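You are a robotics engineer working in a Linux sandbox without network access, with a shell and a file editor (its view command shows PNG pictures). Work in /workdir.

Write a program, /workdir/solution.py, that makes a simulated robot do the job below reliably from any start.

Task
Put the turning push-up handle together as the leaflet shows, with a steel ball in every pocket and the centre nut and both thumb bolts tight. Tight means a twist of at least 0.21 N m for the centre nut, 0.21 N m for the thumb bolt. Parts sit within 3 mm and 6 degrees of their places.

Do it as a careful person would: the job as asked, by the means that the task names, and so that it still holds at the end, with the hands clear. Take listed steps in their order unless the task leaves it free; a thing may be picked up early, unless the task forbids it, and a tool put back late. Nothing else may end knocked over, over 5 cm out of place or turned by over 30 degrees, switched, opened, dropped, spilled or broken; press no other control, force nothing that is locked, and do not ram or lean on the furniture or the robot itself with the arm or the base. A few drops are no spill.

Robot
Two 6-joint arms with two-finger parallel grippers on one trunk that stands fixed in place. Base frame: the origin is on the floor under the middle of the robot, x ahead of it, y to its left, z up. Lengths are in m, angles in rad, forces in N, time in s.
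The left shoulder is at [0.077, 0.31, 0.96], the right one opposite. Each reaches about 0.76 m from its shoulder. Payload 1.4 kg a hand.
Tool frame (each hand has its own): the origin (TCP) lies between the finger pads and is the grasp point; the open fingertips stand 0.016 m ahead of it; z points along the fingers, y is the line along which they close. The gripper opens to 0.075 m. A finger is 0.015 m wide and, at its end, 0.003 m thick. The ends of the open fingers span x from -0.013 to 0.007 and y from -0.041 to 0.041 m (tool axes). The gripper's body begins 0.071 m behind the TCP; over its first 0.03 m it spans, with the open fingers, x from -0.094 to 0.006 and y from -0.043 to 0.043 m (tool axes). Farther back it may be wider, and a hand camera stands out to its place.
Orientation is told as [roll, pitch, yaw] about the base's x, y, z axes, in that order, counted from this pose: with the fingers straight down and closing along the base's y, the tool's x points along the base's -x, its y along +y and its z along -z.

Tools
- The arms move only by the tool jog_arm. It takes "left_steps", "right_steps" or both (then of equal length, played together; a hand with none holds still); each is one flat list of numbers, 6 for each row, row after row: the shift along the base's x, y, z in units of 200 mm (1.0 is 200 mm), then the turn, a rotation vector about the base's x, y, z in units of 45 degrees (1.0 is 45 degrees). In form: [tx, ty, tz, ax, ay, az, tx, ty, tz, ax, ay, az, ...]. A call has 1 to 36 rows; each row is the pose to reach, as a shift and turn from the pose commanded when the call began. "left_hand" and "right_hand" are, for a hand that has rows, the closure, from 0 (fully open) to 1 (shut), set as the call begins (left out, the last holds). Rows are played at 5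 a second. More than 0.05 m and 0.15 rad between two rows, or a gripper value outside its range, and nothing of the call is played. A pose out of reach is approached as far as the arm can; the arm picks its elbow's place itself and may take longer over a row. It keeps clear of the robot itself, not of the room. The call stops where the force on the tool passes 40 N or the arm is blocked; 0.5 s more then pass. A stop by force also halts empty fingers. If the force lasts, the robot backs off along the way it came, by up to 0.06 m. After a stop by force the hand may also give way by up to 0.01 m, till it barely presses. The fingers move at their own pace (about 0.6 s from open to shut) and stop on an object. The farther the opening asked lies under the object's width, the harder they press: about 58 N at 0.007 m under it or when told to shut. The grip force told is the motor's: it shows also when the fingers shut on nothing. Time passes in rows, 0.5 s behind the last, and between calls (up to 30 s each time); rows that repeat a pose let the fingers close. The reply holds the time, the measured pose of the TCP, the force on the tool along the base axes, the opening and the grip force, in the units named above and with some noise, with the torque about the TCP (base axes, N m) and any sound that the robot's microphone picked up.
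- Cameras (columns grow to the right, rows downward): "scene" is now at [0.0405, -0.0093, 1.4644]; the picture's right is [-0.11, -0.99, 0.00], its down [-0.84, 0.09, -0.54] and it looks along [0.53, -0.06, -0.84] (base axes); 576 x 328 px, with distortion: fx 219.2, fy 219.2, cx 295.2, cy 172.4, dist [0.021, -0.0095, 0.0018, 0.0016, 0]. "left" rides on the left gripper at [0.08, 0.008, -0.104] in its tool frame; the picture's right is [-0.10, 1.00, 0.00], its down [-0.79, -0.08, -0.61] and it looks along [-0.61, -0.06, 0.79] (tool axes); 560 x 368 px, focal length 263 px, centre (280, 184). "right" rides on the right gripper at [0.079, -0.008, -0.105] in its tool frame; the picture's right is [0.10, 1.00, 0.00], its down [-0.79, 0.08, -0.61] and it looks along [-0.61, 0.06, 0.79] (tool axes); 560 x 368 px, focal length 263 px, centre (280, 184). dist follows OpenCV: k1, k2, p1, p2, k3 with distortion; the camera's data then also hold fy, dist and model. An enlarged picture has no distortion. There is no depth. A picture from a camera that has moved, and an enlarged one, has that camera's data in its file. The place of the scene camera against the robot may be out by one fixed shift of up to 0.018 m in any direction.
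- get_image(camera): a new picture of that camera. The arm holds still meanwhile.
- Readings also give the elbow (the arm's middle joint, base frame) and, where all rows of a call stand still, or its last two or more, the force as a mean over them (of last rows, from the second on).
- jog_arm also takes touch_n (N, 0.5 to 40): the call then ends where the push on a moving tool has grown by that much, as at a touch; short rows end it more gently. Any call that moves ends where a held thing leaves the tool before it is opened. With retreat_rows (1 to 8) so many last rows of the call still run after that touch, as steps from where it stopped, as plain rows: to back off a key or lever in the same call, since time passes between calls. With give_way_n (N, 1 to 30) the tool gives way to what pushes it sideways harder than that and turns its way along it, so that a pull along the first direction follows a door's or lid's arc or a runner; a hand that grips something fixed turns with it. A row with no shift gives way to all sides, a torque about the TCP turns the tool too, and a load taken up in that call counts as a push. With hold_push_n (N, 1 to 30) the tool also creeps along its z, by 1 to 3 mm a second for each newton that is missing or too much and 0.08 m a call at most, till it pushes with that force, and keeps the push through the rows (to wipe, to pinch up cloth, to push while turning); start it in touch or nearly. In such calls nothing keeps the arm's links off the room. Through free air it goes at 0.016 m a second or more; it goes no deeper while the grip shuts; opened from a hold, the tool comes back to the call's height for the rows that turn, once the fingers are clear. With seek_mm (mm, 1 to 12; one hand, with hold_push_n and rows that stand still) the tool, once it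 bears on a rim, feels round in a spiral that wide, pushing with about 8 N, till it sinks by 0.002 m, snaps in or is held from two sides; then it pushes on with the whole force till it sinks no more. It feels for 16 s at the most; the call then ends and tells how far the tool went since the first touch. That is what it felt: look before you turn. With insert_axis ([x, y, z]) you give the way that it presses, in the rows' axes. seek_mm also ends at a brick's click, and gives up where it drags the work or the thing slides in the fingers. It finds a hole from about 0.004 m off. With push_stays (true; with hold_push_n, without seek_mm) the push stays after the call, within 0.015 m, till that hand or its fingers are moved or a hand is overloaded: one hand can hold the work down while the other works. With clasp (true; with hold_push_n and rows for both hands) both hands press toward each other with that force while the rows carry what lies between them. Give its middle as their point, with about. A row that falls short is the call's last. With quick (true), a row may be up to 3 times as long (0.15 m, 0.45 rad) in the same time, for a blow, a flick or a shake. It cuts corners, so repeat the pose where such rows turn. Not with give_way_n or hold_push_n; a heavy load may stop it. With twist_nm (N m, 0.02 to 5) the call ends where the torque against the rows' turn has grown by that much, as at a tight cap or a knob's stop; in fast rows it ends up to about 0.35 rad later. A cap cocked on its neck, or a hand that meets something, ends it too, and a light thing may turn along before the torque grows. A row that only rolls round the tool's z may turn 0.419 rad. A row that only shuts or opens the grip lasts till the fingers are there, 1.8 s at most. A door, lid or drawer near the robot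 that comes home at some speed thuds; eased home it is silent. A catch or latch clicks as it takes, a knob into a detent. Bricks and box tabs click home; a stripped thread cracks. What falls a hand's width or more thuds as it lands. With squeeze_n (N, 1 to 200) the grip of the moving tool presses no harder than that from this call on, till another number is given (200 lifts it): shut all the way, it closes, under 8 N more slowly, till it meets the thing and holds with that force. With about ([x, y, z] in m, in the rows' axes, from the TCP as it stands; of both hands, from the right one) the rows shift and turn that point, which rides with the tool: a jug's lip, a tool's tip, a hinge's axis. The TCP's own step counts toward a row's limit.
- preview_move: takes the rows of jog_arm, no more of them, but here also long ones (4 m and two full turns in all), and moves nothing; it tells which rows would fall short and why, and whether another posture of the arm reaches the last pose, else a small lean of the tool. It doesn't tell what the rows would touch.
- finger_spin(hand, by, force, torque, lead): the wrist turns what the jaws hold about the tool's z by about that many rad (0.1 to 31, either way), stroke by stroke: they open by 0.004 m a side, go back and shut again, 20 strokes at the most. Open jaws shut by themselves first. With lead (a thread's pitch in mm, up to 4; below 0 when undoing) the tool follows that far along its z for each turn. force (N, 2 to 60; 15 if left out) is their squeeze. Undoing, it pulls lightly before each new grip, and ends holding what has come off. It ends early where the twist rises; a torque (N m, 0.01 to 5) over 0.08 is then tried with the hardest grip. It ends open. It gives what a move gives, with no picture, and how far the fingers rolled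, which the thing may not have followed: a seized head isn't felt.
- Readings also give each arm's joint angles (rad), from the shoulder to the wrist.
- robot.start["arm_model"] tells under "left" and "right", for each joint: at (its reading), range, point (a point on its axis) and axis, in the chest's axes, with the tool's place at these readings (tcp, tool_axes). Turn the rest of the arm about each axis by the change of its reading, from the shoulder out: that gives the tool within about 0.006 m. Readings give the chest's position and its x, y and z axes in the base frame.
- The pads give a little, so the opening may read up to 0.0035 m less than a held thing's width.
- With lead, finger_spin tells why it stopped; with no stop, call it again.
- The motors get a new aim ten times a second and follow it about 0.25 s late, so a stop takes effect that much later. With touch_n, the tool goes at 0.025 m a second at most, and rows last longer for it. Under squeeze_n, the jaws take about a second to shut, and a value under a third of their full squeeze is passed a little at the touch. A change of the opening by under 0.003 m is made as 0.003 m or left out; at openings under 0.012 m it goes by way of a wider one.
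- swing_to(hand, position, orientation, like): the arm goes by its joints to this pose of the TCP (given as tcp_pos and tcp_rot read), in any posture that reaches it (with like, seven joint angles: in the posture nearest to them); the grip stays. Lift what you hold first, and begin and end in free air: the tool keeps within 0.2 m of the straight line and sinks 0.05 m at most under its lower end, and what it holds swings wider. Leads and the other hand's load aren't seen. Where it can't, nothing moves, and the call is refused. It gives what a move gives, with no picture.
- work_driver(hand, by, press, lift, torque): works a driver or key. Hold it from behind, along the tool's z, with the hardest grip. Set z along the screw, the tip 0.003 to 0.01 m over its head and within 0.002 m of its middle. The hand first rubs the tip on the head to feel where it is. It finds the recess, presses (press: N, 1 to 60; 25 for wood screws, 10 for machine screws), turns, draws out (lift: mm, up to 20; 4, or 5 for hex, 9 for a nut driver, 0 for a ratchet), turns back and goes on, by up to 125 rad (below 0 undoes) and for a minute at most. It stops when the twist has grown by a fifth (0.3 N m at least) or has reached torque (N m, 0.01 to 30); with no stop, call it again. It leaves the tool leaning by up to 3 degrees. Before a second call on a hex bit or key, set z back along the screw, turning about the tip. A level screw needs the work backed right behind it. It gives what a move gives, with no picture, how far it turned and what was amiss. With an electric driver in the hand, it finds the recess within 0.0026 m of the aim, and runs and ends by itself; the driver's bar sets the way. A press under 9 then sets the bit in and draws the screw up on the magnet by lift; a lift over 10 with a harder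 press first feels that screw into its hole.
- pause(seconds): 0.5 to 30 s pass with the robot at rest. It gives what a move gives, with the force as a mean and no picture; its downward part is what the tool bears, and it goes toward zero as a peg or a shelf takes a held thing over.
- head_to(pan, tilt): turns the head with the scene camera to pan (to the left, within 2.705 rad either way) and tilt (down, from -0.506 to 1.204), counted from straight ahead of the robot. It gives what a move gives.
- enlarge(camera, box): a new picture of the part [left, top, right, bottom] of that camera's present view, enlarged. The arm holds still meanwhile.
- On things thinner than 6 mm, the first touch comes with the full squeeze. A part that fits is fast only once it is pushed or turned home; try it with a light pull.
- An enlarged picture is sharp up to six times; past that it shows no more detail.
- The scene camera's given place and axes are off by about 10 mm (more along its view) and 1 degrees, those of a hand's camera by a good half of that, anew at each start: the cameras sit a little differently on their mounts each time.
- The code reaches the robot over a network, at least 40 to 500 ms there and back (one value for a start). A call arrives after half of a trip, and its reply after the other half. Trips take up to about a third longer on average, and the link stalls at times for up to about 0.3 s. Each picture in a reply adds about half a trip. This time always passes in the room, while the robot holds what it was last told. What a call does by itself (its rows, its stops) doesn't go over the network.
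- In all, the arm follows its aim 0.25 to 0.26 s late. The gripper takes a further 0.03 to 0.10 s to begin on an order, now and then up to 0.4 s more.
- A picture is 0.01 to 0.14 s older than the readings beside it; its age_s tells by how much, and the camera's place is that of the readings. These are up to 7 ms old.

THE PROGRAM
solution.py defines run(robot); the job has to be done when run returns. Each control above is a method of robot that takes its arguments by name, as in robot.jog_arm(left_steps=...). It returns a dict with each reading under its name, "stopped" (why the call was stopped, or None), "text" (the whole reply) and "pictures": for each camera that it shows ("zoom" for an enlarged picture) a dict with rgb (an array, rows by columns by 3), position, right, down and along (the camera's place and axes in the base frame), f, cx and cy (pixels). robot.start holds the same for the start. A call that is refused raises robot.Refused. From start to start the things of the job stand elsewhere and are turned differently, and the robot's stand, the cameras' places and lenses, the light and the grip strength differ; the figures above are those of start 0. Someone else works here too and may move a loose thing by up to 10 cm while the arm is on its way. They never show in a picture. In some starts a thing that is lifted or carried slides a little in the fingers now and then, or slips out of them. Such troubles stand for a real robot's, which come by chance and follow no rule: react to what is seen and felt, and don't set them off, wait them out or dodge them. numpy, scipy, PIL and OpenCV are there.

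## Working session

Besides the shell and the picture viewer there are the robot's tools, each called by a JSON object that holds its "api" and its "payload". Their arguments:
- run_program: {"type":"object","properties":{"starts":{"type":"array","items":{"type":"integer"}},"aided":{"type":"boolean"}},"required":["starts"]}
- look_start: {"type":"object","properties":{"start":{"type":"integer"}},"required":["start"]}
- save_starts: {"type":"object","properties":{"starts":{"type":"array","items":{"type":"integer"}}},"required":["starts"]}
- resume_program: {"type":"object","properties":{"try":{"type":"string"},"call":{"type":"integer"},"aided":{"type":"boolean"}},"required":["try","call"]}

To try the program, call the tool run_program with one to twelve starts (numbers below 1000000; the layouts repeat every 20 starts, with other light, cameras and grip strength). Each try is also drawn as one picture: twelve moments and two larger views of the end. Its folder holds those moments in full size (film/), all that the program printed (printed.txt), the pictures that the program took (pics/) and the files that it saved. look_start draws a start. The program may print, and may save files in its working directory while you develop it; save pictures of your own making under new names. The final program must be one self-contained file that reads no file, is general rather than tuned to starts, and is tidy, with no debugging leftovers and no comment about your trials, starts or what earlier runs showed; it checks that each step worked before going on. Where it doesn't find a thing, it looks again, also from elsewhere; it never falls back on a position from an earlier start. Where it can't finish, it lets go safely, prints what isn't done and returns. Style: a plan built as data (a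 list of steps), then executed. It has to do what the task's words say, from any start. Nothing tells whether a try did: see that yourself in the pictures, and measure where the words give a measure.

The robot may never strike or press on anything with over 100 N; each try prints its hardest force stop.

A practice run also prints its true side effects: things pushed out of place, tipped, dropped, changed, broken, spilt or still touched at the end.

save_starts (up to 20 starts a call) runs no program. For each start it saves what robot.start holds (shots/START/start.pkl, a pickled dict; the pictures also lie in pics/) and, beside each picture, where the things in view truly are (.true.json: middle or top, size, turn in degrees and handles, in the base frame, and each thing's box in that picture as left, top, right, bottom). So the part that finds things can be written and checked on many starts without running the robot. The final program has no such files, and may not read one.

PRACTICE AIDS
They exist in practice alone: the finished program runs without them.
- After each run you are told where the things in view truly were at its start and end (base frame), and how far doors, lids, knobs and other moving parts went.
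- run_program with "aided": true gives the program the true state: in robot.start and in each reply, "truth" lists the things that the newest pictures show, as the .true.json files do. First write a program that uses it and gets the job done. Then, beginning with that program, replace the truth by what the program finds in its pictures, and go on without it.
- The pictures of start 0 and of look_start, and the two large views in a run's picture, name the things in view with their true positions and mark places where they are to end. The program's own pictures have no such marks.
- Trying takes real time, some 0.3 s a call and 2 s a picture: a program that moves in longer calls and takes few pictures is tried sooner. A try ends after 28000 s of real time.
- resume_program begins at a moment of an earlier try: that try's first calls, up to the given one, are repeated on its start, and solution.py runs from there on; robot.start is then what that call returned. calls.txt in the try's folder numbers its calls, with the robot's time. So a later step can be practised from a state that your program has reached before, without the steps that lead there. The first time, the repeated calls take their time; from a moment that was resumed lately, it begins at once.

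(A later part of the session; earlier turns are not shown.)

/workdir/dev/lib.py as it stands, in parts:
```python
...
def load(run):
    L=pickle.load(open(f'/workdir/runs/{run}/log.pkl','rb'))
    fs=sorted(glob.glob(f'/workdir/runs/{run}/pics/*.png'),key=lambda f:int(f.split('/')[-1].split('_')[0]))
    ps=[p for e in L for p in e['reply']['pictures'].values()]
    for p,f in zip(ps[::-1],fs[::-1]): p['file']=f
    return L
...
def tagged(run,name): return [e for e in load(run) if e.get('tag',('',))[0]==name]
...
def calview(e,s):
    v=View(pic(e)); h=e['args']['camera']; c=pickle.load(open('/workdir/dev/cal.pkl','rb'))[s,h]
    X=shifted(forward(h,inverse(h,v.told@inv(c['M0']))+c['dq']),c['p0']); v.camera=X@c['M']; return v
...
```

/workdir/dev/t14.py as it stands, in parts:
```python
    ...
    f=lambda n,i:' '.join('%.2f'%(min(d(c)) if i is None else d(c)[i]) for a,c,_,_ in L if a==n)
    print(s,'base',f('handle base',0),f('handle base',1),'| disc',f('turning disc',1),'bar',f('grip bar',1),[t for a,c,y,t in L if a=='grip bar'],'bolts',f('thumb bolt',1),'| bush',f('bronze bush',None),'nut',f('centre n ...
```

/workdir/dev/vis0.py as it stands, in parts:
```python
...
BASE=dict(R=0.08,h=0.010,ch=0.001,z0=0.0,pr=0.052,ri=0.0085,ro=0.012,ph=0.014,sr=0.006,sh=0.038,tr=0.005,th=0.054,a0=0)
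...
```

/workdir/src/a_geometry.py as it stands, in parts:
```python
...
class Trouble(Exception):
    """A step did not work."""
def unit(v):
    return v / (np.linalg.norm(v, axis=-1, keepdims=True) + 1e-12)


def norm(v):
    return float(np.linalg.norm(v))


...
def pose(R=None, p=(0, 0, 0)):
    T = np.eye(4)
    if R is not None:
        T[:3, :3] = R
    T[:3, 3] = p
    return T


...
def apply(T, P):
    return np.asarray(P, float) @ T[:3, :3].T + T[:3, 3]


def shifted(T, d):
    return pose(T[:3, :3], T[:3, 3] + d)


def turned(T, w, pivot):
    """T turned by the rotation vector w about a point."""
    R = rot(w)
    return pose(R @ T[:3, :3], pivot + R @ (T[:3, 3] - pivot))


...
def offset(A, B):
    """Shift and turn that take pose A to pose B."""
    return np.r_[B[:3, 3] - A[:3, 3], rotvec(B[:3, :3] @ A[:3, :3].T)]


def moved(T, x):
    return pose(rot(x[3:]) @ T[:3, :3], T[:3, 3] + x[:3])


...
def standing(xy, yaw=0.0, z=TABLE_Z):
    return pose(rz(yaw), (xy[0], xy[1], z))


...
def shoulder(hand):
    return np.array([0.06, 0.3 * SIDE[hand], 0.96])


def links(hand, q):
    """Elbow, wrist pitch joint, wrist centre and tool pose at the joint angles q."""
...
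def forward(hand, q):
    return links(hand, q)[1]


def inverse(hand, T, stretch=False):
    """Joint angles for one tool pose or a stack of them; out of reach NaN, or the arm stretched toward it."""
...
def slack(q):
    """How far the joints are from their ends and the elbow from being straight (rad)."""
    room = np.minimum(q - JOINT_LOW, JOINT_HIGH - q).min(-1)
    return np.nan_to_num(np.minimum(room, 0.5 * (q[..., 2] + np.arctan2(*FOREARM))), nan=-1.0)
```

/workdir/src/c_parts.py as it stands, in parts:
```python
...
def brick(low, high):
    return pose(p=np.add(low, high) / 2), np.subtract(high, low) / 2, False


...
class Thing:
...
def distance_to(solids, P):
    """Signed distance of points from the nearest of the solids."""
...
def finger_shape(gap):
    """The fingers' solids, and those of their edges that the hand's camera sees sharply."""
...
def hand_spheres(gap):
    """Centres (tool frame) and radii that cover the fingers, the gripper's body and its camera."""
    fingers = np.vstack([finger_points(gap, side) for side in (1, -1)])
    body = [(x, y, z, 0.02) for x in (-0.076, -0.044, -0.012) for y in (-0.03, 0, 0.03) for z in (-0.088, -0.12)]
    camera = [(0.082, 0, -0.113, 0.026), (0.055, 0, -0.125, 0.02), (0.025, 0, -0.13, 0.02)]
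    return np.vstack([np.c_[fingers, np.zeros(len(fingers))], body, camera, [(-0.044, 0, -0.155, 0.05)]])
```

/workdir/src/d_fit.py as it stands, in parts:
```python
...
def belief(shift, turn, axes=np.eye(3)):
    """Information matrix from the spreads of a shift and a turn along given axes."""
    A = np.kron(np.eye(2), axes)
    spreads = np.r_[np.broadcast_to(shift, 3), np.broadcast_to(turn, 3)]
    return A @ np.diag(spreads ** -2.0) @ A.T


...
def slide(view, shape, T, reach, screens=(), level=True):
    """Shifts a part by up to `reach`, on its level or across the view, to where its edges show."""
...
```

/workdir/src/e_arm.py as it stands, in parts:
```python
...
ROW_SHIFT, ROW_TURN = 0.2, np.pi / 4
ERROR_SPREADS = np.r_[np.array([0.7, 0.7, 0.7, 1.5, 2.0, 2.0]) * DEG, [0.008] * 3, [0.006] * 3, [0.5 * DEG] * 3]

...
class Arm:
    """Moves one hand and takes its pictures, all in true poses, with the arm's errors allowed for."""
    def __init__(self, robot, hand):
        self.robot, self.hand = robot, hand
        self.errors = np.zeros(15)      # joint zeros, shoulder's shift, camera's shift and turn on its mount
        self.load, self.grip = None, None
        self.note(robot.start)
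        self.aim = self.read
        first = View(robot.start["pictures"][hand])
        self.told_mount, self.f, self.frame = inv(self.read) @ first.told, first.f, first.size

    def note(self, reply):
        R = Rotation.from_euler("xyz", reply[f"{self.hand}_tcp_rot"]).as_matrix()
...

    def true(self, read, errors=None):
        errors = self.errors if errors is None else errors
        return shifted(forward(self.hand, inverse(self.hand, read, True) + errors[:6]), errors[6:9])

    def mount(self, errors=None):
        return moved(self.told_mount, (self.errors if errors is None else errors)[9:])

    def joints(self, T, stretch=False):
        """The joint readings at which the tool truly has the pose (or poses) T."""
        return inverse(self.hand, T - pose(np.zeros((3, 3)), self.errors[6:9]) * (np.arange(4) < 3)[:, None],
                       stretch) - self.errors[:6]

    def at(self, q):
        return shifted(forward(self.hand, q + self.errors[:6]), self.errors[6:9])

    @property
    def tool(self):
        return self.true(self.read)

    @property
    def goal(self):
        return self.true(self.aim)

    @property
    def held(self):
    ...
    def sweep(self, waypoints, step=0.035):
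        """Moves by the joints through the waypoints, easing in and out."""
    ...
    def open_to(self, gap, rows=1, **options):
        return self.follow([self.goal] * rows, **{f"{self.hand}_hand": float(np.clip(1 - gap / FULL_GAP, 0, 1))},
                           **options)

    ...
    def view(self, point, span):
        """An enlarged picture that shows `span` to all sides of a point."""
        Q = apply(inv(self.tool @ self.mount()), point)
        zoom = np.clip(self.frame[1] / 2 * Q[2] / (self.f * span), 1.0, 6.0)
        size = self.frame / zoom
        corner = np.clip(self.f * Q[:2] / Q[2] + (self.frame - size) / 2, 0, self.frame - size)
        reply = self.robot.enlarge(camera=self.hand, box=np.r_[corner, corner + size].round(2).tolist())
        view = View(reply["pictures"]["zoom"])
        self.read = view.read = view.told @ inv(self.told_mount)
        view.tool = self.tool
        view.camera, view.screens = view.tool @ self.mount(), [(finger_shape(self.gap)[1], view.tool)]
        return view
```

```bash
cd /workdir/dev; cat t5.py | head -30; cat > t15.py <<'E'
from lib import *
S=pickle.load(open('survey.pkl','rb')); obs={}
for s in (0,1,10):
    c,yaw=[(c,float(y)) for n,c,y,t in S[s] if n=='handle base'][0]
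    if s==1: continue
    for e in load(f'004_start{s}'):
        if e['name']!='enlarge' or e['args']['camera']=='scene': continue
        h=e['args']['camera']; v=calview(e,s); T=standing(c,yaw*DEG)
        f=fit([v],BASE.shape,T,belief(.01,.05))
        if f.quality>.55: obs.setdefault((s,h),[]).append(('base',v.told,inv(v.camera)@f.pose,T))
    for name,K,W in (('turning disc',DISC,{10:(0.377,-0.262,4),0:(0.393,-0.304,-101)}),('tray',TRAY,{0:(.428,.1634,90)}),('block',BLOCK,{0:(.561,-.38,0)}),('rest',REST,{0:(.62,-.227,90)}),('grip bar',BAR,{10:(.653,-.262,82)}),('bronze bush',BUSH,{10:(.494,.101,0)})):
        if s not in W: continue
        for e in tagged(f'005_start{s}',name):
            h=e['args']['camera']; v=calview(e,s); T=standing(W[s],W[s][2]*DEG,.74+(K is BAR)*.0163)
            f=fit([v],K.shape,slide(v,K.shape,T,.008)[0],belief(.01,.03),spreads=(10,8,6,4,3,2,1.5,1,1))
            if f.quality>.55: obs.setdefault((s,h),[]).append((name,v.told,inv(v.camera)@f.pose,T))
pickle.dump(obs,open('obs.pkl','wb')); print({k:[o[0] for o in v].count('base') for k,v in obs.items()},{k:len(v) for k,v in obs.items()})
E
python3 t15.py
cat > t16.py <<'E'
from lib import *
obs=pickle.load(open('obs.pkl','rb')); cal=pickle.load(open('cal.pkl','rb'))
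def torques(h,q):
    P,T=links(h,q); R1=rz(q[0]); o2=shoulder(h)+.02*R1[:,0]; hand=P[2]+.06*T[:3,2]+0.01*T[:3,0]
    M=[(0.8,(o2+P[0])/2),(0.8,(P[0]+P[1])/2),(0.6,P[1]),(1.0,hand)]
    tq=lambda o,a,ms:sum(np.cross(p-o,[0,0,-9.8*m])@a for m,p in ms)
    a5=(R1@ry(q[1]+q[2]+q[3]))[:,0]
    return np.array([0,tq(o2,R1[:,1],M),tq(P[0],R1[:,1],M[1:]),tq(P[1],R1[:,1],M[3:]),tq(P[2],a5,M[3:]),tq(P[2],-T[:3,2],M[3:])])
for k,O in obs.items():
    s,h=k; M0=cal[k]['M0']; Q=[inverse(h,o[1]@inv(M0)) for o in O]; TQ=[torques(h,q) for q in Q]; names=sorted({o[0] for o in O})
    for label,use in (('dq',()),('dq p0',('p',)),('dq flex',('f',)),('dq p0 flex',('p','f')),('dq p0 flex tilt',('p','f','t')),('dq p0 scale',('p','s')),('all',('p','f','t','s'))):
        def res(x):
            out=[]
            for o,q,tq in zip(O,Q,TQ):
                T=forward(h,q+x[:6]+('f' in use)*x[15:21]*tq+('s' in use)*x[24:30]*(q-Q[0]))
                if 't' in use: T=turned(T,x[21:24],shoulder(h))
                X=shifted(T,x[6:9]*('p' in use))@moved(M0,x[9:15])@o[2]; j=30+3*names.index(o[0]); free=x[j:j+3]
                d=offset(moved(o[3],np.r_[free[:2],0,0,0,free[2]]),X); out.append(np.r_[d[:3]*1e3,d[3:]/DEG*(3 if o[0] in('base','turning disc','tray') else .3)])
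            known=np.repeat([n not in('tray','block','rest') for n in names],3)
            return np.r_[np.ravel(out),x[:30]*20,x[30:]*np.where(known,3000,20)*np.tile([1,1,.05],len(names))]
        r=least_squares(res,np.zeros(30+3*len(names)),loss='soft_l1'); x=r.x; R=r.fun[:6*len(O)].reshape(-1,6)
        print(k,label.ljust(16),'cost %.0f'%r.cost,np.sqrt((R**2).mean(0)).round(2),'dq',(x[:6]/DEG).round(1),'p0',(x[6:9]*1e3).round(1),'M',(x[9:12]*1e3).round(1),(x[12:15]/DEG).round(1),'flex',(x[16:21]/DEG).round(2) if 'f' in use else '',(x[21:24]/DEG).round(2) if 't' in use else '',x[24:30].round(3) if 's' in use else '')
E
python3 t16.py
```

```text
from vis0 import *
from scipy.optimize import least_squares
out=pickle.load(open('poses.pkl','rb'))
def mount(h):
    X=[inv(tcp(h,r['last']))@r['told'] for rows in out.values() for r in rows if r['h']==h]
    return pose(Rot.from_matrix([x[:3,:3] for x in X]).mean().as_matrix(),np.median([x[:3,3] for x in X],0))
def jac(h,q):
    T=fk(h,q); J=[]
    for e in np.eye(6):
        U=fk(h,q+e*1e-6); J.append(np.r_[U[:3,3]-T[:3,3],rotvec(U[:3,:3]@T[:3,:3].T)]/1e-6)
    return np.array(J).T
if __name__=='__main__':
  for h in SIDE:
    M=mount(h); print(h,M[:3].T)
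    for run,rows in out.items():
        R=[r for r in rows if r['h']==h and r['n']>20*(run=='004_start1')]
        Ts=[r['told']@inv(M) for r in R]; qs=[ik(h,T) for T in Ts]
        R,Ts,qs=zip(*[(r,T,q) for r,T,q in zip(R,Ts,qs) if q is not None])
        def res(x,mode):
            o=[]
            for r,T,q in zip(R,Ts,qs):
                if 'j' in mode: T=fk(h,q+x[12:18])
                if 'w' in mode: T=pose(rot(x[3:6])@T[:3,:3],T[:3,3]+x[:3])
                else: T=pose(T[:3,:3],T[:3,3]+x[:3])
                C=T@M@step(x[6:12]); E=C@inv(r['true']); c=r['To'][:3,3]
                o.append(np.r_[(apply(E,c)-c)*1000,np.degrees(rotvec(E[:3,:3]))*3])
            return np.r_[np.ravel(o),x*3]
        for mode in ('w','j','jw'):
            s=least_squares(res,np.zeros(18),args=(mode,),loss='soft_l1'); e=s.fun[:-18].reshape(-1,6)/[1,1,1,3,3,3]; x=s.x
            print(run,mode,'rms',e.std(0).round(2),'p',(x[:3]*1e3).round(1),'w',np.degrees(x[3:6]).round(1),'mnt',(x[6:9]*1e3).round(1),np.degrees(x[9:12]).round(2),'j',np.degrees(x[12:]).round(1))
{(0, 'left'): 30, (0, 'right'): 30, (10, 'left'): 30, (10, 'right'): 30} {(0, 'left'): 37, (0, 'right'): 51, (10, 'left'): 37, (10, 'right'): 44}
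(0, 'left') dq               cost 111 [1.05 1.2  1.39 1.58 1.32 0.6 ] dq [-0.1  1.5 -0.9  2.2  1.8 -1.5] p0 [0. 0. 0.] M [-4.9  1.8 -7.1] [-0.4 -0.3  1.4] flex   
(0, 'left') dq p0            cost 84 [0.97 0.96 1.36 1.62 1.34 0.6 ] dq [ 0.4  1.1  0.1  1.7  1.7 -1.5] p0 [ 4.9 -6.4  2.7] M [-4.4  1.8 -6. ] [-0.4 -0.4  1.5] flex   
(0, 'left') dq flex          cost 100 [0.89 1.31 1.12 1.67 1.48 0.61] dq [ 0.2  3.3 -4.2  2.6  1.8 -1.5] p0 [-0. -0. -0.] M [-5.2  1.9 -8.2] [-0.4 -0.4  1.5] flex [-0.08  0.33  0.46 -1.49  1.18]  
(0, 'left') dq p0 flex       cost 82 [0.88 1.   1.15 1.62 1.41 0.58] dq [ 0.4  1.3 -1.5  1.8  1.8 -1.5] p0 [ 4.2 -6.2  2.8] M [-4.5  1.8 -5.8] [-0.4 -0.4  1.5] flex [-0.    0.26  0.23 -0.13  1.44]  
(0, 'left') dq p0 flex tilt  cost 65 [0.86 0.89 0.71 1.53 1.58 0.37] dq [-0.1  2.2 -0.6  1.7  1.  -1.1] p0 [ 6.8 -1.3  4.1] M [-4.5  1.6 -4. ] [-0.3 -0.4  1.1] flex [-0.02  0.09  0.37  0.54  0.9 ] [ 0.43 -1.24 -0.08] 
(0, 'left') dq p0 scale      cost 82 [0.95 0.96 1.18 1.64 1.32 0.62] dq [ 0.3  2.2 -0.9  1.6  1.7 -1.5] p0 [ 2.2 -4.6  4.7] M [-4.4  1.9 -8.2] [-0.4 -0.4  1.5] flex   [-0.012 -0.009 -0.     0.001  0.002 -0.   ]
(0, 'left') all              cost 62 [0.8  0.88 0.64 1.5  1.5  0.39] dq [-0.1  2.9 -1.4  1.4  1.  -1.1] p0 [4.9 0.5 7.2] M [-4.4  1.5 -4.3] [-0.3 -0.4  1.1] flex [0.01 0.1  0.61 0.64 0.26] [ 0.39 -1.35 -0.13] [-0.009  0.001  0.01   0.012 -0.003  0.   ]
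(0, 'right') dq               cost 113 [0.79 0.71 1.77 0.43 0.5  0.32] dq [ 0.9 -0.2  0.7 -2.5 -1.7  0.5] p0 [-0. -0.  0.] M [-9.7 -7.6  1.9] [-0.2  0.1 -0.4] flex   
(0, 'right') dq p0            cost 75 [0.51 0.69 1.77 0.43 0.44 0.29] dq [ 0.9 -0.2  0.  -1.9 -1.7  0.5] p0 [-7.4 -0.6 -2.7] M [-10.   -7.2   2. ] [-0.2  0.1 -0.4] flex   
(0, 'right') dq flex          cost 103 [0.79 0.72 1.86 0.37 0.68 0.25] dq [ 1.1 -1.3  0.5 -2.7 -1.7  0.4] p0 [-0. -0.  0.] M [-9.8 -7.6  2.1] [-0.2  0.2 -0.4] flex [ 0.04  0.24 -0.28  0.92  2.08]  
(0, 'right') dq p0 flex       cost 71 [0.52 0.7  1.77 0.34 0.31 0.26] dq [ 0.7 -0.2 -0.8 -2.1 -1.7  0.5] p0 [-8.5  0.8 -0.5] M [-10.   -7.4   3.3] [-0.2  0.2 -0.4] flex [0.   0.18 0.2  0.34 1.33]  
(0, 'right') dq p0 flex tilt  cost 33 [0.56 0.69 0.7  0.32 0.28 0.33] dq [ 0.4 -0.   0.2 -2.2 -1.4  0.2] p0 [-9.9  1.4 -0.2] M [-10.5  -7.6   4.1] [-0.3  0.3 -0.1] flex [ 0.04 -0.06  0.48  0.82  0.1 ] [-0.48 -0.62  0.35] 
(0, 'right') dq p0 scale      cost 65 [0.52 0.67 1.62 0.35 0.3  0.27] dq [ 0.6 -0.   0.4 -2.6 -1.6  0.5] p0 [-9.1  0.6  0.4] M [-10.3  -7.5   1.7] [-0.2  0.1 -0.4] flex   [-0.005 -0.019 -0.016 -0.011 -0.003 -0.   ]
(0, 'right') all              cost 31 [0.52 0.66 0.68 0.31 0.26 0.32] dq [ 0.3  0.3  0.1 -2.2 -1.   0.2] p0 [-10.6   1.    0. ] M [-10.6  -7.6   3.4] [-0.3  0.2 -0.2] flex [ 0.02 -0.06  0.35 -0.39 -1.02] [-0.49 -0.58  0.3 ] [-0.005 -0.003 -0.003 -0.002 -0.012 -0.001]
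(10, 'left') dq               cost 86 [1.19 1.36 1.78 0.5  0.44 0.33] dq [-0.2  1.1 -0.8  1.5  2.7  0.8] p0 [ 0. -0. -0.] M [ 6.3  2.5 -1.1] [ 0.1  0.1 -0.8] flex   
(10, 'left') dq p0            cost 54 [0.83 0.86 1.7  0.31 0.41 0.36] dq [-0.7  0.6  0.7  0.8  2.7  0.9] p0 [8.6 0.5 3. ] M [ 7.2  2.1 -0.8] [ 0.1 -0.  -0.9] flex   
(10, 'left') dq flex          cost 62 [0.69 1.31 1.3  0.74 0.37 0.31] dq [-0.1  1.6 -4.5  1.6  2.6  0.7] p0 [ 0. -0. -0.] M [ 6.6  2.7 -1.1] [ 0.1  0.  -0.8] flex [-0.01  0.63  0.89 -0.87  0.9 ]  
(10, 'left') dq p0 flex       cost 46 [0.72 0.95 1.4  0.34 0.43 0.32] dq [-0.2 -0.4 -1.8  1.   2.7  0.8] p0 [ 6.4 -3.3  0.4] M [ 7.2  2.2 -0.6] [ 0.1 -0.  -0.8] flex [0.06 0.49 0.4  0.15 1.4 ]  
(10, 'left') dq p0 flex tilt  cost 24 [0.56 0.79 0.7  0.2  0.18 0.3 ] dq [-0.2  0.4 -0.9  1.1  1.9  1.2] p0 [ 6.9 -1.9  0.4] M [ 7.3  2.2 -0.3] [ 0.2  0.  -1.2] flex [0.04 0.3  0.47 0.47 1.18] [ 0.58 -1.06 -0.2 ] 
(10, 'left') dq p0 scale      cost 50 [0.83 0.83 1.56 0.38 0.36 0.33] dq [-0.6  0.3  0.6  1.1  2.7  0.8] p0 [ 8.5 -1.2 -2.2] M [ 7.2  2.1 -4. ] [ 0.1 -0.  -0.9] flex   [-0.007 -0.011 -0.015 -0.012  0.002 -0.001]
(10, 'left') all              cost 23 [0.55 0.79 0.68 0.2  0.17 0.3 ] dq [-0.2 -1.2 -0.2  1.4  1.9  1.2] p0 [ 7.  -1.6 -2.1] M [ 7.3  2.2 -1.9] [ 0.2  0.  -1.2] flex [0.18 0.1  0.37 0.51 0.68] [ 0.74 -0.84 -0.23] [-0.005 -0.016 -0.003 -0.005  0.003 -0.   ]
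(10, 'right') dq               cost 101 [1.09 0.92 1.42 0.47 0.51 0.31] dq [-0.3  0.5 -0.4  1.5  0.3 -0.4] p0 [-0. -0. -0.] M [0.7 2.6 4.5] [ 0.4 -0.1  0.4] flex   
(10, 'right') dq p0            cost 59 [0.72 0.75 1.39 0.41 0.52 0.33] dq [-0.2  0.1  0.5  1.2  0.3 -0.4] p0 [ 6.9 -0.1 -0.1] M [1.1 2.5 3.3] [ 0.3 -0.2  0.3] flex   
(10, 'right') dq flex          cost 80 [0.7  1.01 1.45 0.58 0.66 0.31] dq [-0.3  1.9 -1.8  2.   0.3 -0.4] p0 [-0.  0.  0.] M [0.8 2.5 4.7] [ 0.3 -0.2  0.3] flex [-0.06  0.01  0.62 -0.7   1.1 ]  
(10, 'right') dq p0 flex       cost 50 [0.59 0.66 1.5  0.34 0.35 0.31] dq [-0.2  0.  -0.6  1.1  0.3 -0.4] p0 [ 7.  -0.4  1.9] M [1.  2.4 4.7] [ 0.3 -0.1  0.3] flex [0.01 0.24 0.39 0.3  1.2 ]  
(10, 'right') dq p0 flex tilt  cost 28 [0.56 0.64 0.53 0.36 0.36 0.38] dq [-0.1  0.4 -0.2  1.4  0.7 -0.5] p0 [ 5.5 -0.   0.6] M [1.  2.2 5. ] [ 0.2 -0.1  0.5] flex [0.03 0.06 0.63 0.65 0.25] [-0.34 -0.66 -0.13] 
(10, 'right') dq p0 scale      cost 47 [0.64 0.66 1.23 0.43 0.41 0.29] dq [-0.3  0.6  0.3  0.9  0.3 -0.3] p0 [ 5.8 -0.9  1.2] M [1.1 2.3 2.8] [ 0.3 -0.2  0.3] flex   [-0.007 -0.013 -0.01  -0.01   0.     0.   ]
(10, 'right') all              cost 25 [0.48 0.64 0.45 0.38 0.35 0.34] dq [-0.2  0.5 -0.6  1.5  0.7 -0.5] p0 [ 4.1 -0.2 -0. ] M [1.1 2.2 3.4] [ 0.2 -0.1  0.5] flex [ 0.03  0.06  0.41  0.8  -0.76] [-0.45 -0.34 -0.22] [-0.008 -0.004 -0.001 -0.001  0.005  0.   ]
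```

```bash
cd /workdir; python3 - <<'E'
s=open('/workdir/src/e_arm.py').read()
a=s.index('    def true(self'); b=s.index('    @property\n    def tool')
s=s[:a]+'''    def assume(self, errors):
        """Takes these errors as true: joint zeros, then shift and turn of the shoulder and of the camera."""
        self.errors = errors
        self.stand = shifted(turned(np.eye(4), errors[9:12], shoulder(self.hand)), errors[6:9])
        self.mount = moved(self.told_mount, errors[12:])

    def at(self, q):
        """The tool's true pose at the joint readings q."""
        return self.stand @ forward(self.hand, q + self.errors[:6])

    def joints(self, T, stretch=False):
        """The joint readings at which the tool truly has the pose (or poses) T."""
        return inverse(self.hand, inv(self.stand) @ T, stretch) - self.errors[:6]

    def true(self, read):
        return self.at(inverse(self.hand, read, True))

'''+s[b:]
s=s.replace("        self.errors = np.zeros(15)      # joint zeros, shoulder's shift, camera's shift and turn on its mount\n","")
s=s.replace("first.f, first.size\n","first.f, first.size\n        self.assume(np.zeros(18))\n")
s=s.replace("self.mount()","self.mount")
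s=s.replace("ERROR_SPREADS = np.r_[np.array([0.7, 0.7, 0.7, 1.5, 2.0, 2.0]) * DEG, [0.008] * 3, [0.006] * 3, [0.5 * DEG] * 3]",
"""ERROR_SPREADS = np.r_[np.array([0.5, 0.7, 0.7, 1.8, 2.0, 2.0]) * DEG, [0.006] * 3, 0.5 * DEG, 0.7 * DEG, 0.01 * DEG,
                      [0.007] * 3, [0.5 * DEG] * 3]""")
open('/workdir/src/e_arm.py','w').write(s)
E
cat > src/f_room.py <<'E'
# ---------------------------------------------------------------- keeping clear

CARRY_HEIGHT = 0.86


def tool_turn(yaw, pitch=0.0, lean=0.0):
    """Fingers down, pitched toward the camera's side, leaned about the tool's x and turned about the vertical."""
    return rz(yaw) @ ry(-pitch) @ rx(lean) @ DOWN


def stack(turns, place, tool_point=(0, 0, 0)):
    """Tool poses with these orientations that put a point of the tool at a place."""
    T = np.tile(np.eye(4), (len(turns), 1, 1))
    T[:, :3, :3] = turns
    T[:, :3, 3] = place - T[:, :3, :3] @ np.asarray(tool_point, float)
    return T


def all_shifted(T, d):
    T = T.copy()
    T[..., :3, 3] += d
    return T


def skin(kind):
    """Points on a part's surface."""
    points = []
    for frame, half, is_round in kind.solids:
        count = 16 if half[0] > 0.03 else 6
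        ring = [rz(a)[:2, 0] for a in np.arange(count) * 2 * np.pi / count] if is_round else \
            list(itertools.product((-1, 1), repeat=2))
        heights = np.linspace(-1, 1, 2 + int(half[2] / 0.012))
        points += [apply(frame, half * (x, y, z)) for x, y in ring for z in heights]
    return np.array(points)


LOOKING_TURNS = np.array([tool_turn(yaw * DEG, pitch * DEG, lean * DEG) for yaw in range(-180, 180, 20)
                          for pitch in (-30, -15, 0, 15, 30) for lean in (-30, -15, 0, 15, 30)])


class Room:
    """What stands where, and ways for the arms between it."""

    def __init__(self):
        self.things, self.furniture = [], []
        self.chance = np.random.default_rng(0)

    def solids(self, ignore=()):
        return self.furniture + [s for t in self.things if t not in ignore and t.pose is not None for s in t.solids()]

    def screens(self, ignore=()):
        return [(t.kind.shape, t.pose) for t in self.things if t not in ignore and t.pose is not None]

    def clearance(self, arm, tools, gap, ignore=(), load=None, grip=None, floor=TABLE_Z):
        """For each tool pose, how far the fingers and the load stay from other things; the rest of the hand
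        and the wrist count as a little larger than they are."""
        spheres = hand_spheres(gap)
        spheres[:, 3] += 0.006 * (spheres[:, 3] > 0)
        if load is not None:
            points = apply(grip, skin(load.kind))
            spheres = np.vstack([spheres, np.c_[points, np.zeros(len(points))]])
        P = np.einsum("nij,kj->nki", tools[:, :3, :3], spheres[:, :3]) + tools[:, None, :3, 3]
        q = arm.joints(tools, True)
        pitch = q[:, 1:4].sum(1)
        wrist = P[:, len(hand_spheres(gap)) - 1] + 0.085 * np.c_[np.sin(pitch) * np.cos(q[:, 0]),
                                                                 np.sin(pitch) * np.sin(q[:, 0]), np.cos(pitch)]
        P, radii = np.concatenate([P, wrist[:, None]], 1), np.r_[spheres[:, 3], 0.07]
        gaps = np.minimum(distance_to(self.solids(tuple(ignore) + (load,)), P), P[..., 2] - floor)
        return (gaps - radii).min(1)

    def leg_clearance(self, arm, a, b):
        count = int(np.clip(norm(arm.at(a)[:3, 3] - arm.at(b)[:3, 3]) / 0.012 + abs(a - b).max() / 0.12, 2, 70))
        tools = np.array([arm.at(q) for q in np.linspace(a, b, count + 1)])
        gaps = self.clearance(arm, tools, arm.gap, load=arm.load, grip=arm.grip)
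        away = [np.linalg.norm(tools[:, :3, 3] - tools[k, :3, 3], axis=1) for k in (0, -1)]
        return gaps, away

    def route(self, arm, end, margin=0.025):
        """Joint waypoints from where the arm is to the joint readings `end`, clear of everything."""
        start = inverse(arm.hand, arm.aim, True)
        ends = [arm.at(start), arm.at(end)]
        at_ends = self.clearance(arm, np.array(ends), arm.gap, load=arm.load, grip=arm.grip)

        def worst(points):
            lack = -1.0
            for a, b in zip(points, points[1:]):
                count = norm(arm.at(a)[:3, 3] - arm.at(b)[:3, 3]) / 0.012 + abs(a - b).max() / 0.12
                tools = np.array([arm.at(q) for q in np.linspace(a, b, int(np.clip(count, 3, 70)))])
                needed = np.min([gap - 0.002 + 0.2 * np.linalg.norm(tools[:, :3, 3] - T[:3, 3], axis=1)
                                 for gap, T in zip(at_ends, ends)], 0)
                gaps = self.clearance(arm, tools, arm.gap, load=arm.load, grip=arm.grip)
                lack = max(lack, (np.minimum(needed, margin) - gaps).max())
            return lack

        def raised(q, rise):
            for back in (0, 0.3, 0.7, 1.2):
                T = arm.at(q)
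                inward = unit((shoulder(arm.hand) - T[:3, 3]) * (1, 1, 0))
                up = arm.joints(shifted(T, rise * (EZ + back * inward)))
                if slack(up) > 0.01:
                    return up
            return q - (0, 2 * rise, 0, 0, 0, 0)

        routes = [[start, end]] + [[start, raised(start, rise), raised(end, rise), end] for rise in (0.04, 0.08, 0.13)]
        for points in routes:
            if worst(points) <= 0:
                return points[1:]
        for _ in range(30):
            rise = self.chance.uniform(0.03, 0.15)
            middle = arm.joints(pose(tool_turn(*self.chance.normal(0, (0.6, 0.2, 0.2))), np.r_[
                shoulder(arm.hand)[:2] + self.chance.uniform((0.18, -0.25), (0.38, 0.25)), 0.93 + rise]))
            points = [start, raised(start, rise), middle, raised(end, rise), end]
            if slack(middle) > 0.05 and worst(points) <= 0:
                return points[1:]
        lack, best = min((worst(points), k) for k, points in enumerate(routes))
        if lack > 0.6 * margin:
            raise Trouble(f"the {arm.hand} arm has no free way")
        return routes[best][1:]

    def travel(self, arm, T):
        stopped = arm.sweep(self.route(arm, arm.joints(T, True)), 0.025 if arm.load else 0.04)
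        if stopped:
            raise Trouble(f"the {arm.hand} arm was stopped on its way ({stopped})")

    def vantages(self, arm, point, ahead, margin=0.02):
        """Free tool poses from which the hand's camera sees a point, `ahead` of the fingers."""
        tools = stack(LOOKING_TURNS, point, (0, 0, ahead))
        tools = tools[slack(arm.joints(tools)) > 0.1]
        if len(tools):
            tools = tools[self.clearance(arm, tools, arm.gap, load=arm.load, grip=arm.grip) > margin]
        return tools
E
python3 - <<'E'
s=open('/workdir/src/f_room.py').read()
a=s.index('    def leg_clearance'); b=s.index('    def route')
open('/workdir/src/f_room.py','w').write(s[:a]+s[b:])
E
cat > src/g_calibrate.py <<'E'
# ---------------------------------------------------------------- calibration

WIDE = (12, 9, 6, 4, 3, 2, 1.5, 1, 1)


def root(weight, floor):
    """Square root of an information matrix, after a floor is put under its spreads."""
    spread = np.linalg.inv(weight + belief(0.05, 0.5)) + np.linalg.inv(floor)
    return np.linalg.cholesky(np.linalg.inv(spread)).T


class Calibration:
    """Finds an arm's errors from the sight of its own fingers and of things that rest on the table."""

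    def __init__(self, arm):
        self.arm, self.sightings, self.fingers = arm, [], None

    def add(self, view, found, thing):
        self.sightings.append((inverse(self.arm.hand, view.read, True), inv(view.camera) @ found.pose,
                               root(found.weight, belief(0.0007, 0.15 * DEG)), thing))

    def solve(self, fixed=()):
        """Fits the errors, with the places of the things seen; a sighting that doesn't agree counts little."""
        arm = self.arm
        things = list(dict.fromkeys(sighting[3] for sighting in self.sightings))
        firmness = np.concatenate([[1 / (0.0003 if thing in fixed else 0.02)] * 2 + [2.0] for thing in things])

        def place(x, thing):
            dx, dy, turn = x[18:].reshape(-1, 3)[things.index(thing)]
            return moved(thing.pose, np.array([dx, dy, 0, 0, 0, turn]))

        def misses(x):
            arm.assume(x[:18])
            out = [x[:18] / ERROR_SPREADS, x[18:] * firmness]
            for q, seen, weight, thing in self.sightings:
                miss = weight @ offset(place(x, thing), arm.at(q) @ arm.mount @ seen)
                out.append(miss / (1 + miss @ miss / 25) ** 0.25)
            if self.fingers:
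                seen, weight = self.fingers
                out.append(weight @ offset(np.eye(4), arm.mount @ seen))
            return np.concatenate(out)

        result = least_squares(misses, np.r_[arm.errors, np.zeros(len(firmness))], x_scale=0.01, max_nfev=12)
        arm.assume(result.x[:18])
        for thing, T in [(thing, place(result.x, thing)) for thing in things]:
            thing.pose = T
        return float(np.sqrt(np.mean(result.fun ** 2)))

    def see_fingers(self):
        """Finds where the camera sits, from the fingers at two openings."""
        arm, views, shapes = self.arm, [], []
        for gap in (0.04, FULL_GAP):
            arm.open_to(gap, 4)
            view = arm.view(apply(arm.tool, (0, 0, 0.005)), 0.042)
            view.camera, view.screens = arm.mount, []
            views.append(view)
            shapes.append(finger_shape(arm.gap)[0])
        prior, fits = belief(0.008, 0.25 * DEG), []
        for depth in (-0.012, -0.006, 0, 0.006, 0.012):
            T = pose(p=depth * arm.mount[:3, 2])
            for view, shape in zip(views, shapes):
                start = slide(view, shape, T, 0.018, level=False)[0]
                fits.append(fit(views, shapes, start, prior, np.eye(4), spreads=WIDE[2:]))
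        best = max(fits, key=lambda found: found.quality)
        if best.quality > 0.55:
            self.fingers = inv(arm.mount) @ best.pose, root(best.weight, belief(0.0002, 0.3 * DEG))
        return best


def search(view, thing, reach, prior, screens=(), turns=(0.0,), level=True):
    """The best fit of a thing that may be up to `reach` from where it is believed to be."""
    shape, starts = thing.kind.shape, []
    for turn in turns:
        starts.append(slide(view, shape, thing.pose @ pose(rz(turn)), reach, screens, level))
    starts = [T for T, _ in sorted(starts, key=lambda start: -start[1])[:2]]
    fits = [fit([view], shape, T, prior, screens=screens, spreads=spreads) for T in starts for spreads in (WIDE, WIDE[3:])]
    return max(fits, key=lambda found: found.quality)


def calibrate(room, arm, base, fixed, count=7):
    """Looks at the base from postures that differ as much as can be."""
    calibration, visited = Calibration(arm), []
    for attempt in range(2 * count):
        tools = room.vantages(arm, base.middle, 0.11 if attempt < 2 else 0.085, 0.04 if attempt < 2 else 0.025)
        if not len(tools):
            tools = room.vantages(arm, base.middle, 0.15)
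        q = arm.joints(tools)
        if visited:
            apart = np.min([np.linalg.norm((q - seen) * (2, 1, 1, 1, 1.5, 0.8), axis=1) for seen in visited], 0)
            choice = np.argmax(np.minimum(apart, 1.4) - 0.1 * abs(q - visited[-1]).max(1))
        else:
            choice = np.argmin(abs(q[:, 3:]).sum(1))
        visited.append(q[choice])
        room.travel(arm, tools[choice])
        known = len(calibration.sightings)
        view = arm.view(base.middle, (0.13, 0.1, 0.085)[min(known, 2)])
        reach = (0.045, 0.03, 0.015)[min(known, 2)]
        found = sighting(view, base, reach, room.screens([base]))
        print("cal", arm.hand, attempt, round(found.quality, 2), (offset(base.pose, found.pose) * 1000).round(1))
        if found.quality > base.kind.clear:
            calibration.add(view, found, base)
            calibration.solve([base] if fixed else [])
        if not calibration.fingers and len(calibration.sightings) >= 3:
            print("fingers", calibration.see_fingers().quality)
        if len(calibration.sightings) >= count and calibration.fingers:
            print("rms", calibration.solve([base] if fixed else []), (arm.errors * 1000).round(1))
            return calibration
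    raise Trouble(f"the {arm.hand} arm could not be calibrated on the base")


def sighting(view, thing, reach, screens):
    """Fits all six degrees of a large thing's pose, for a camera that may be some degrees out."""
    prior = belief(0.02, 0.1)
    best = search(view, thing, reach, prior, screens, (0.0, -0.08, 0.08), level=False)
    chance = np.random.default_rng(0)
    for _ in range(8):
        if best.quality > 0.75:
            break
        start = moved(best.pose, chance.normal(0, (0.002, 0.002, 0.005, 0.04, 0.04, 0.05)))
        best = max(best, fit([view], thing.kind.shape, start, prior, screens=screens, spreads=WIDE),
                   key=lambda found: found.quality)
    return best
E
cat > dev/rig.py <<'E'
"""Dev harness: logging proxy, truth-based room."""
import glob,pickle,json,sys,time,os
for _f in sorted(glob.glob('/workdir/src/*.py')): exec(compile(open(_f).read(),_f,'exec'))
np.set_printoptions(precision=4,suppress=True,linewidth=170)
class Logged:
    def __init__(s,robot):
        s.robot=robot; s.start=robot.start; s.Refused=robot.Refused; s.n=0; s.f=open('calls.pkl','wb'); s.truth=robot.start.get('truth'); s.last=robot.start
        s.dump('start',{},robot.start)
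    def dump(s,name,k,r):
        e={a:b for a,b in r.items() if a!='pictures'}
        e['pictures']={c:{a:b for a,b in p.items() if a!='rgb'} for c,p in r.get('pictures',{}).items()}
        pickle.dump((name,k,e),s.f); s.f.flush()
    def __getattr__(s,name):
        def call(**k):
            r=getattr(s.robot,name)(**k); s.n+=1; s.dump(name,k,r)
            if 'clock' in r: s.last=r
            if r.get('truth'): s.truth=r['truth']
            return r
        return call
NAMES={'handle base':BASE,'steel ball':BALL,'bronze bush':BUSH,'centre nut':NUT,'upright':UPRIGHT,'turning disc':DISC,'grip bar':BAR,'thumb bolt':BOLT}
def truths(t): return t['things'] if isinstance(t,dict) else t
def thing_from(name,c,yaw,heading_=0):
    K=NAMES[name]; c=np.array(c)
    if K is BOLT:
        R=rz(heading_*DEG)@ry(82*DEG); return Thing(K,pose(R,c-R[:,2]*.0455))
    return Thing(K,standing(c,float(yaw)*DEG,c[2] if K in(BALL,BAR) else .74))
def leaflet_solids(c,yaw):
    F=standing(c,(float(yaw)+90)*DEG)
    return [(F@pose(ry(25*DEG),(-.005,0,.14)),np.array([.012,.21,.158]),False)]
def survey_room(s):
    S=pickle.load(open('/workdir/dev/survey.pkl','rb'))[s]; room=Room()
    for n,c,y,t in S:
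        if n in NAMES: room.things.append(thing_from(n,c,y))
        if n=='leaflet': room.furniture+=leaflet_solids(c,y); room.furniture.append(brick((c[0]+.09,-1,0),(1.5,1,2)))
    return room
def first(room,K): return [t for t in room.things if t.kind is K][0]
E
cat > solution.py <<'E'
exec(open('/workdir/dev/rig.py').read())
def run(robot):
    robot=Logged(robot); room=survey_room(10); base=first(room,BASE)
    print(str(robot.truth)[:300])
    arms={h:Arm(robot,h) for h in SIDE}
    park=lambda a: room.travel(a,pose(DOWN,(.25,.40*SIDE[a.hand],1.0)))
    for a in arms.values(): park(a)
    for h in ('right','left'):
        t=time.process_time(); calibrate(room,arms[h],base,True); park(arms[h]); print(time.process_time()-t,base.pose[:3,3],robot.n)
    pickle.dump({h:(a.errors,a.aim,a.told_mount) for h,a in arms.items()},open('state.pkl','wb'))
E
```

```text
(no output)
```

{"api": "run_program", "payload": {"starts": [10], "aided": true}}

```text
start 10: the program ran to its end; ended at 83 s after 40 calls; force stops 0; side effects: none; picture: runs/008_start10/film.png
truly, at the start (base frame, m): handle base middle [0.48, -0.025, 0.767], turned -90.0 degrees; steel ball middle [0.29, 0.172, 0.748], turned 173.0 degrees; steel ball middle [0.336, 0.04, 0.748], turned 17.0 degrees; steel ball middle [0.391, 0.312, 0.748], turned 170.0 degrees; steel ball middle [0.477, 0.204, 0.748], turned -116.0 degrees; steel ball middle [0.346, 0.172, 0.756], turned -14.0 degrees; steel ball middle [0.305, -0.012, 0.748], turned 50.0 degrees; bronze bush middle [0.494, 0.101, 0.753], turned -49.0 degrees; turning disc middle [0.377, -0.262, 0.753], turned 4.0 degrees; grip bar middle [0.653, -0.262, 0.756], turned 82.0 degrees; upright middle [0.344, 0.285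, 0.77], turned -175.0 degrees; upright middle [0.48, 0.252, 0.77], turned 96.0 degrees; centre nut middle [0.332, -0.107, 0.748], turned 3.0 degrees; thumb bolt middle [0.607, -0.155, 0.749], turned 20.0 degrees; thumb bolt middle [0.552, -0.341, 0.749], turned -86.0 degrees; leaflet middle [0.654, 0.115, 0.882], turned -90.0 degrees
truly, at the end (base frame, m): handle base middle [0.48, -0.025, 0.767], turned -90.0 degrees; steel ball middle [0.29, 0.172, 0.748], turned 173.0 degrees; steel ball middle [0.336, 0.04, 0.748], turned 17.0 degrees; steel ball middle [0.391, 0.312, 0.748], turned 170.0 degrees; steel ball middle [0.477, 0.204, 0.748], turned -116.0 degrees; steel ball middle [0.346, 0.172, 0.756], turned -14.0 degrees; steel ball middle [0.305, -0.012, 0.748], turned 50.0 degrees; bronze bush middle [0.494, 0.101, 0.753], turned -49.0 degrees; turning disc middle [0.377, -0.262, 0.753], turned 4.0 degrees; grip bar middle [0.653, -0.262, 0.756], turned 82.0 degrees; upright middle [0.344, 0.285, 0.77], turned -175.0 degrees; upright middle [0.48, 0.252, 0.77], turned 96.0 degrees; centre nut middle [0.332, -0.107, 0.748], turned 3.0 degrees; thumb bolt middle [0.607, -0.155, 0.749], turned 20.0 degrees; thumb bolt middle [0.552, -0.341, 0.749], turned -86.0 degrees; pencil middle [0.37, 0.7, 0.964], turned -100.0 degrees
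[{'name': 'handle base', 'centre': [0.48, -0.025, 0.767], 'size': [0.16, 0.16, 0.054], 'yaw': -90.0, 'tilt': 0, 'foot_top_z': [0.74, 0.794]}, {'name': 'steel ball', 'centre': [0.29, 0.172, 0.748], 'size': [0.016, 0.016, 0.016], 'yaw': 173.0, 'tilt': 0, 'foot_top_z': [0.74, 0.756]}, {'name': 'steel b
cal right 0 0.86 [  1.8   9.    8.3  11.6 -16.6  16.2]
cal right 1 0.9 [ -1.3  -3.9  -3.3   7.3 -19.4  -3.9]
cal right 2 0.89 [-0.   1.9  0.2  8.1 -4.4  1.6]
fingers 0.9887632131576538
cal right 3 0.85 [-0.6 -0.7  0.8  0.9  1.2 -1.4]
cal right 4 0.9 [-0.   0.  -0.2  5.4  0.7  0.6]
cal right 5 0.9 [-0.7  1.5 -0.7  0.4  0.2  3.4]
cal right 6 0.85 [ 0.1  0.4  0.7  0.7 -3.3  1.2]
rms 0.47770218759706323 [ -4.1  -1.6  11.1  19.9   6.9 -16.6   6.8  -0.1   1.   -5.4   1.3  -0.    1.5   1.6   4.7   4.2  -1.   -0.4]
3.128267832 [ 0.4799 -0.025   0.74  ] 21
cal left 0 0.94 [  0.3 -19.8   7.8 -50.8  -4.1 -32.1]
cal left 1 0.95 [-6.3 -1.4 -2.5 11.3 23.   4.1]
cal left 2 0.96 [ -0.   -2.6  -0.2 -17.5 -13.5  -0.7]
fingers 0.9916269779205322
cal left 3 0.89 [-0.4 -2.9  0.9 -7.6 -5.   0.8]
cal left 4 0.86 [ 1.1 -1.6  1.6 -4.9  2.1 -0.2]
cal left 5 0.94 [-1.1 -1.5  0.2  2.3 -3.5 -2.9]
cal left 6 0.9 [ 0.3 -0.6  0.6 -1.7 -1.3  1. ]
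rms 0.698911238979705 [ -0.    5.9   7.8  24.1  35.8  41.8   4.5  -3.5  -1.4  11.9 -10.1   0.    5.7   5.5  -1.1   2.9   2.    3.7]
3.3348360820000003 [ 0.4798 -0.0249  0.74  ] 40
```

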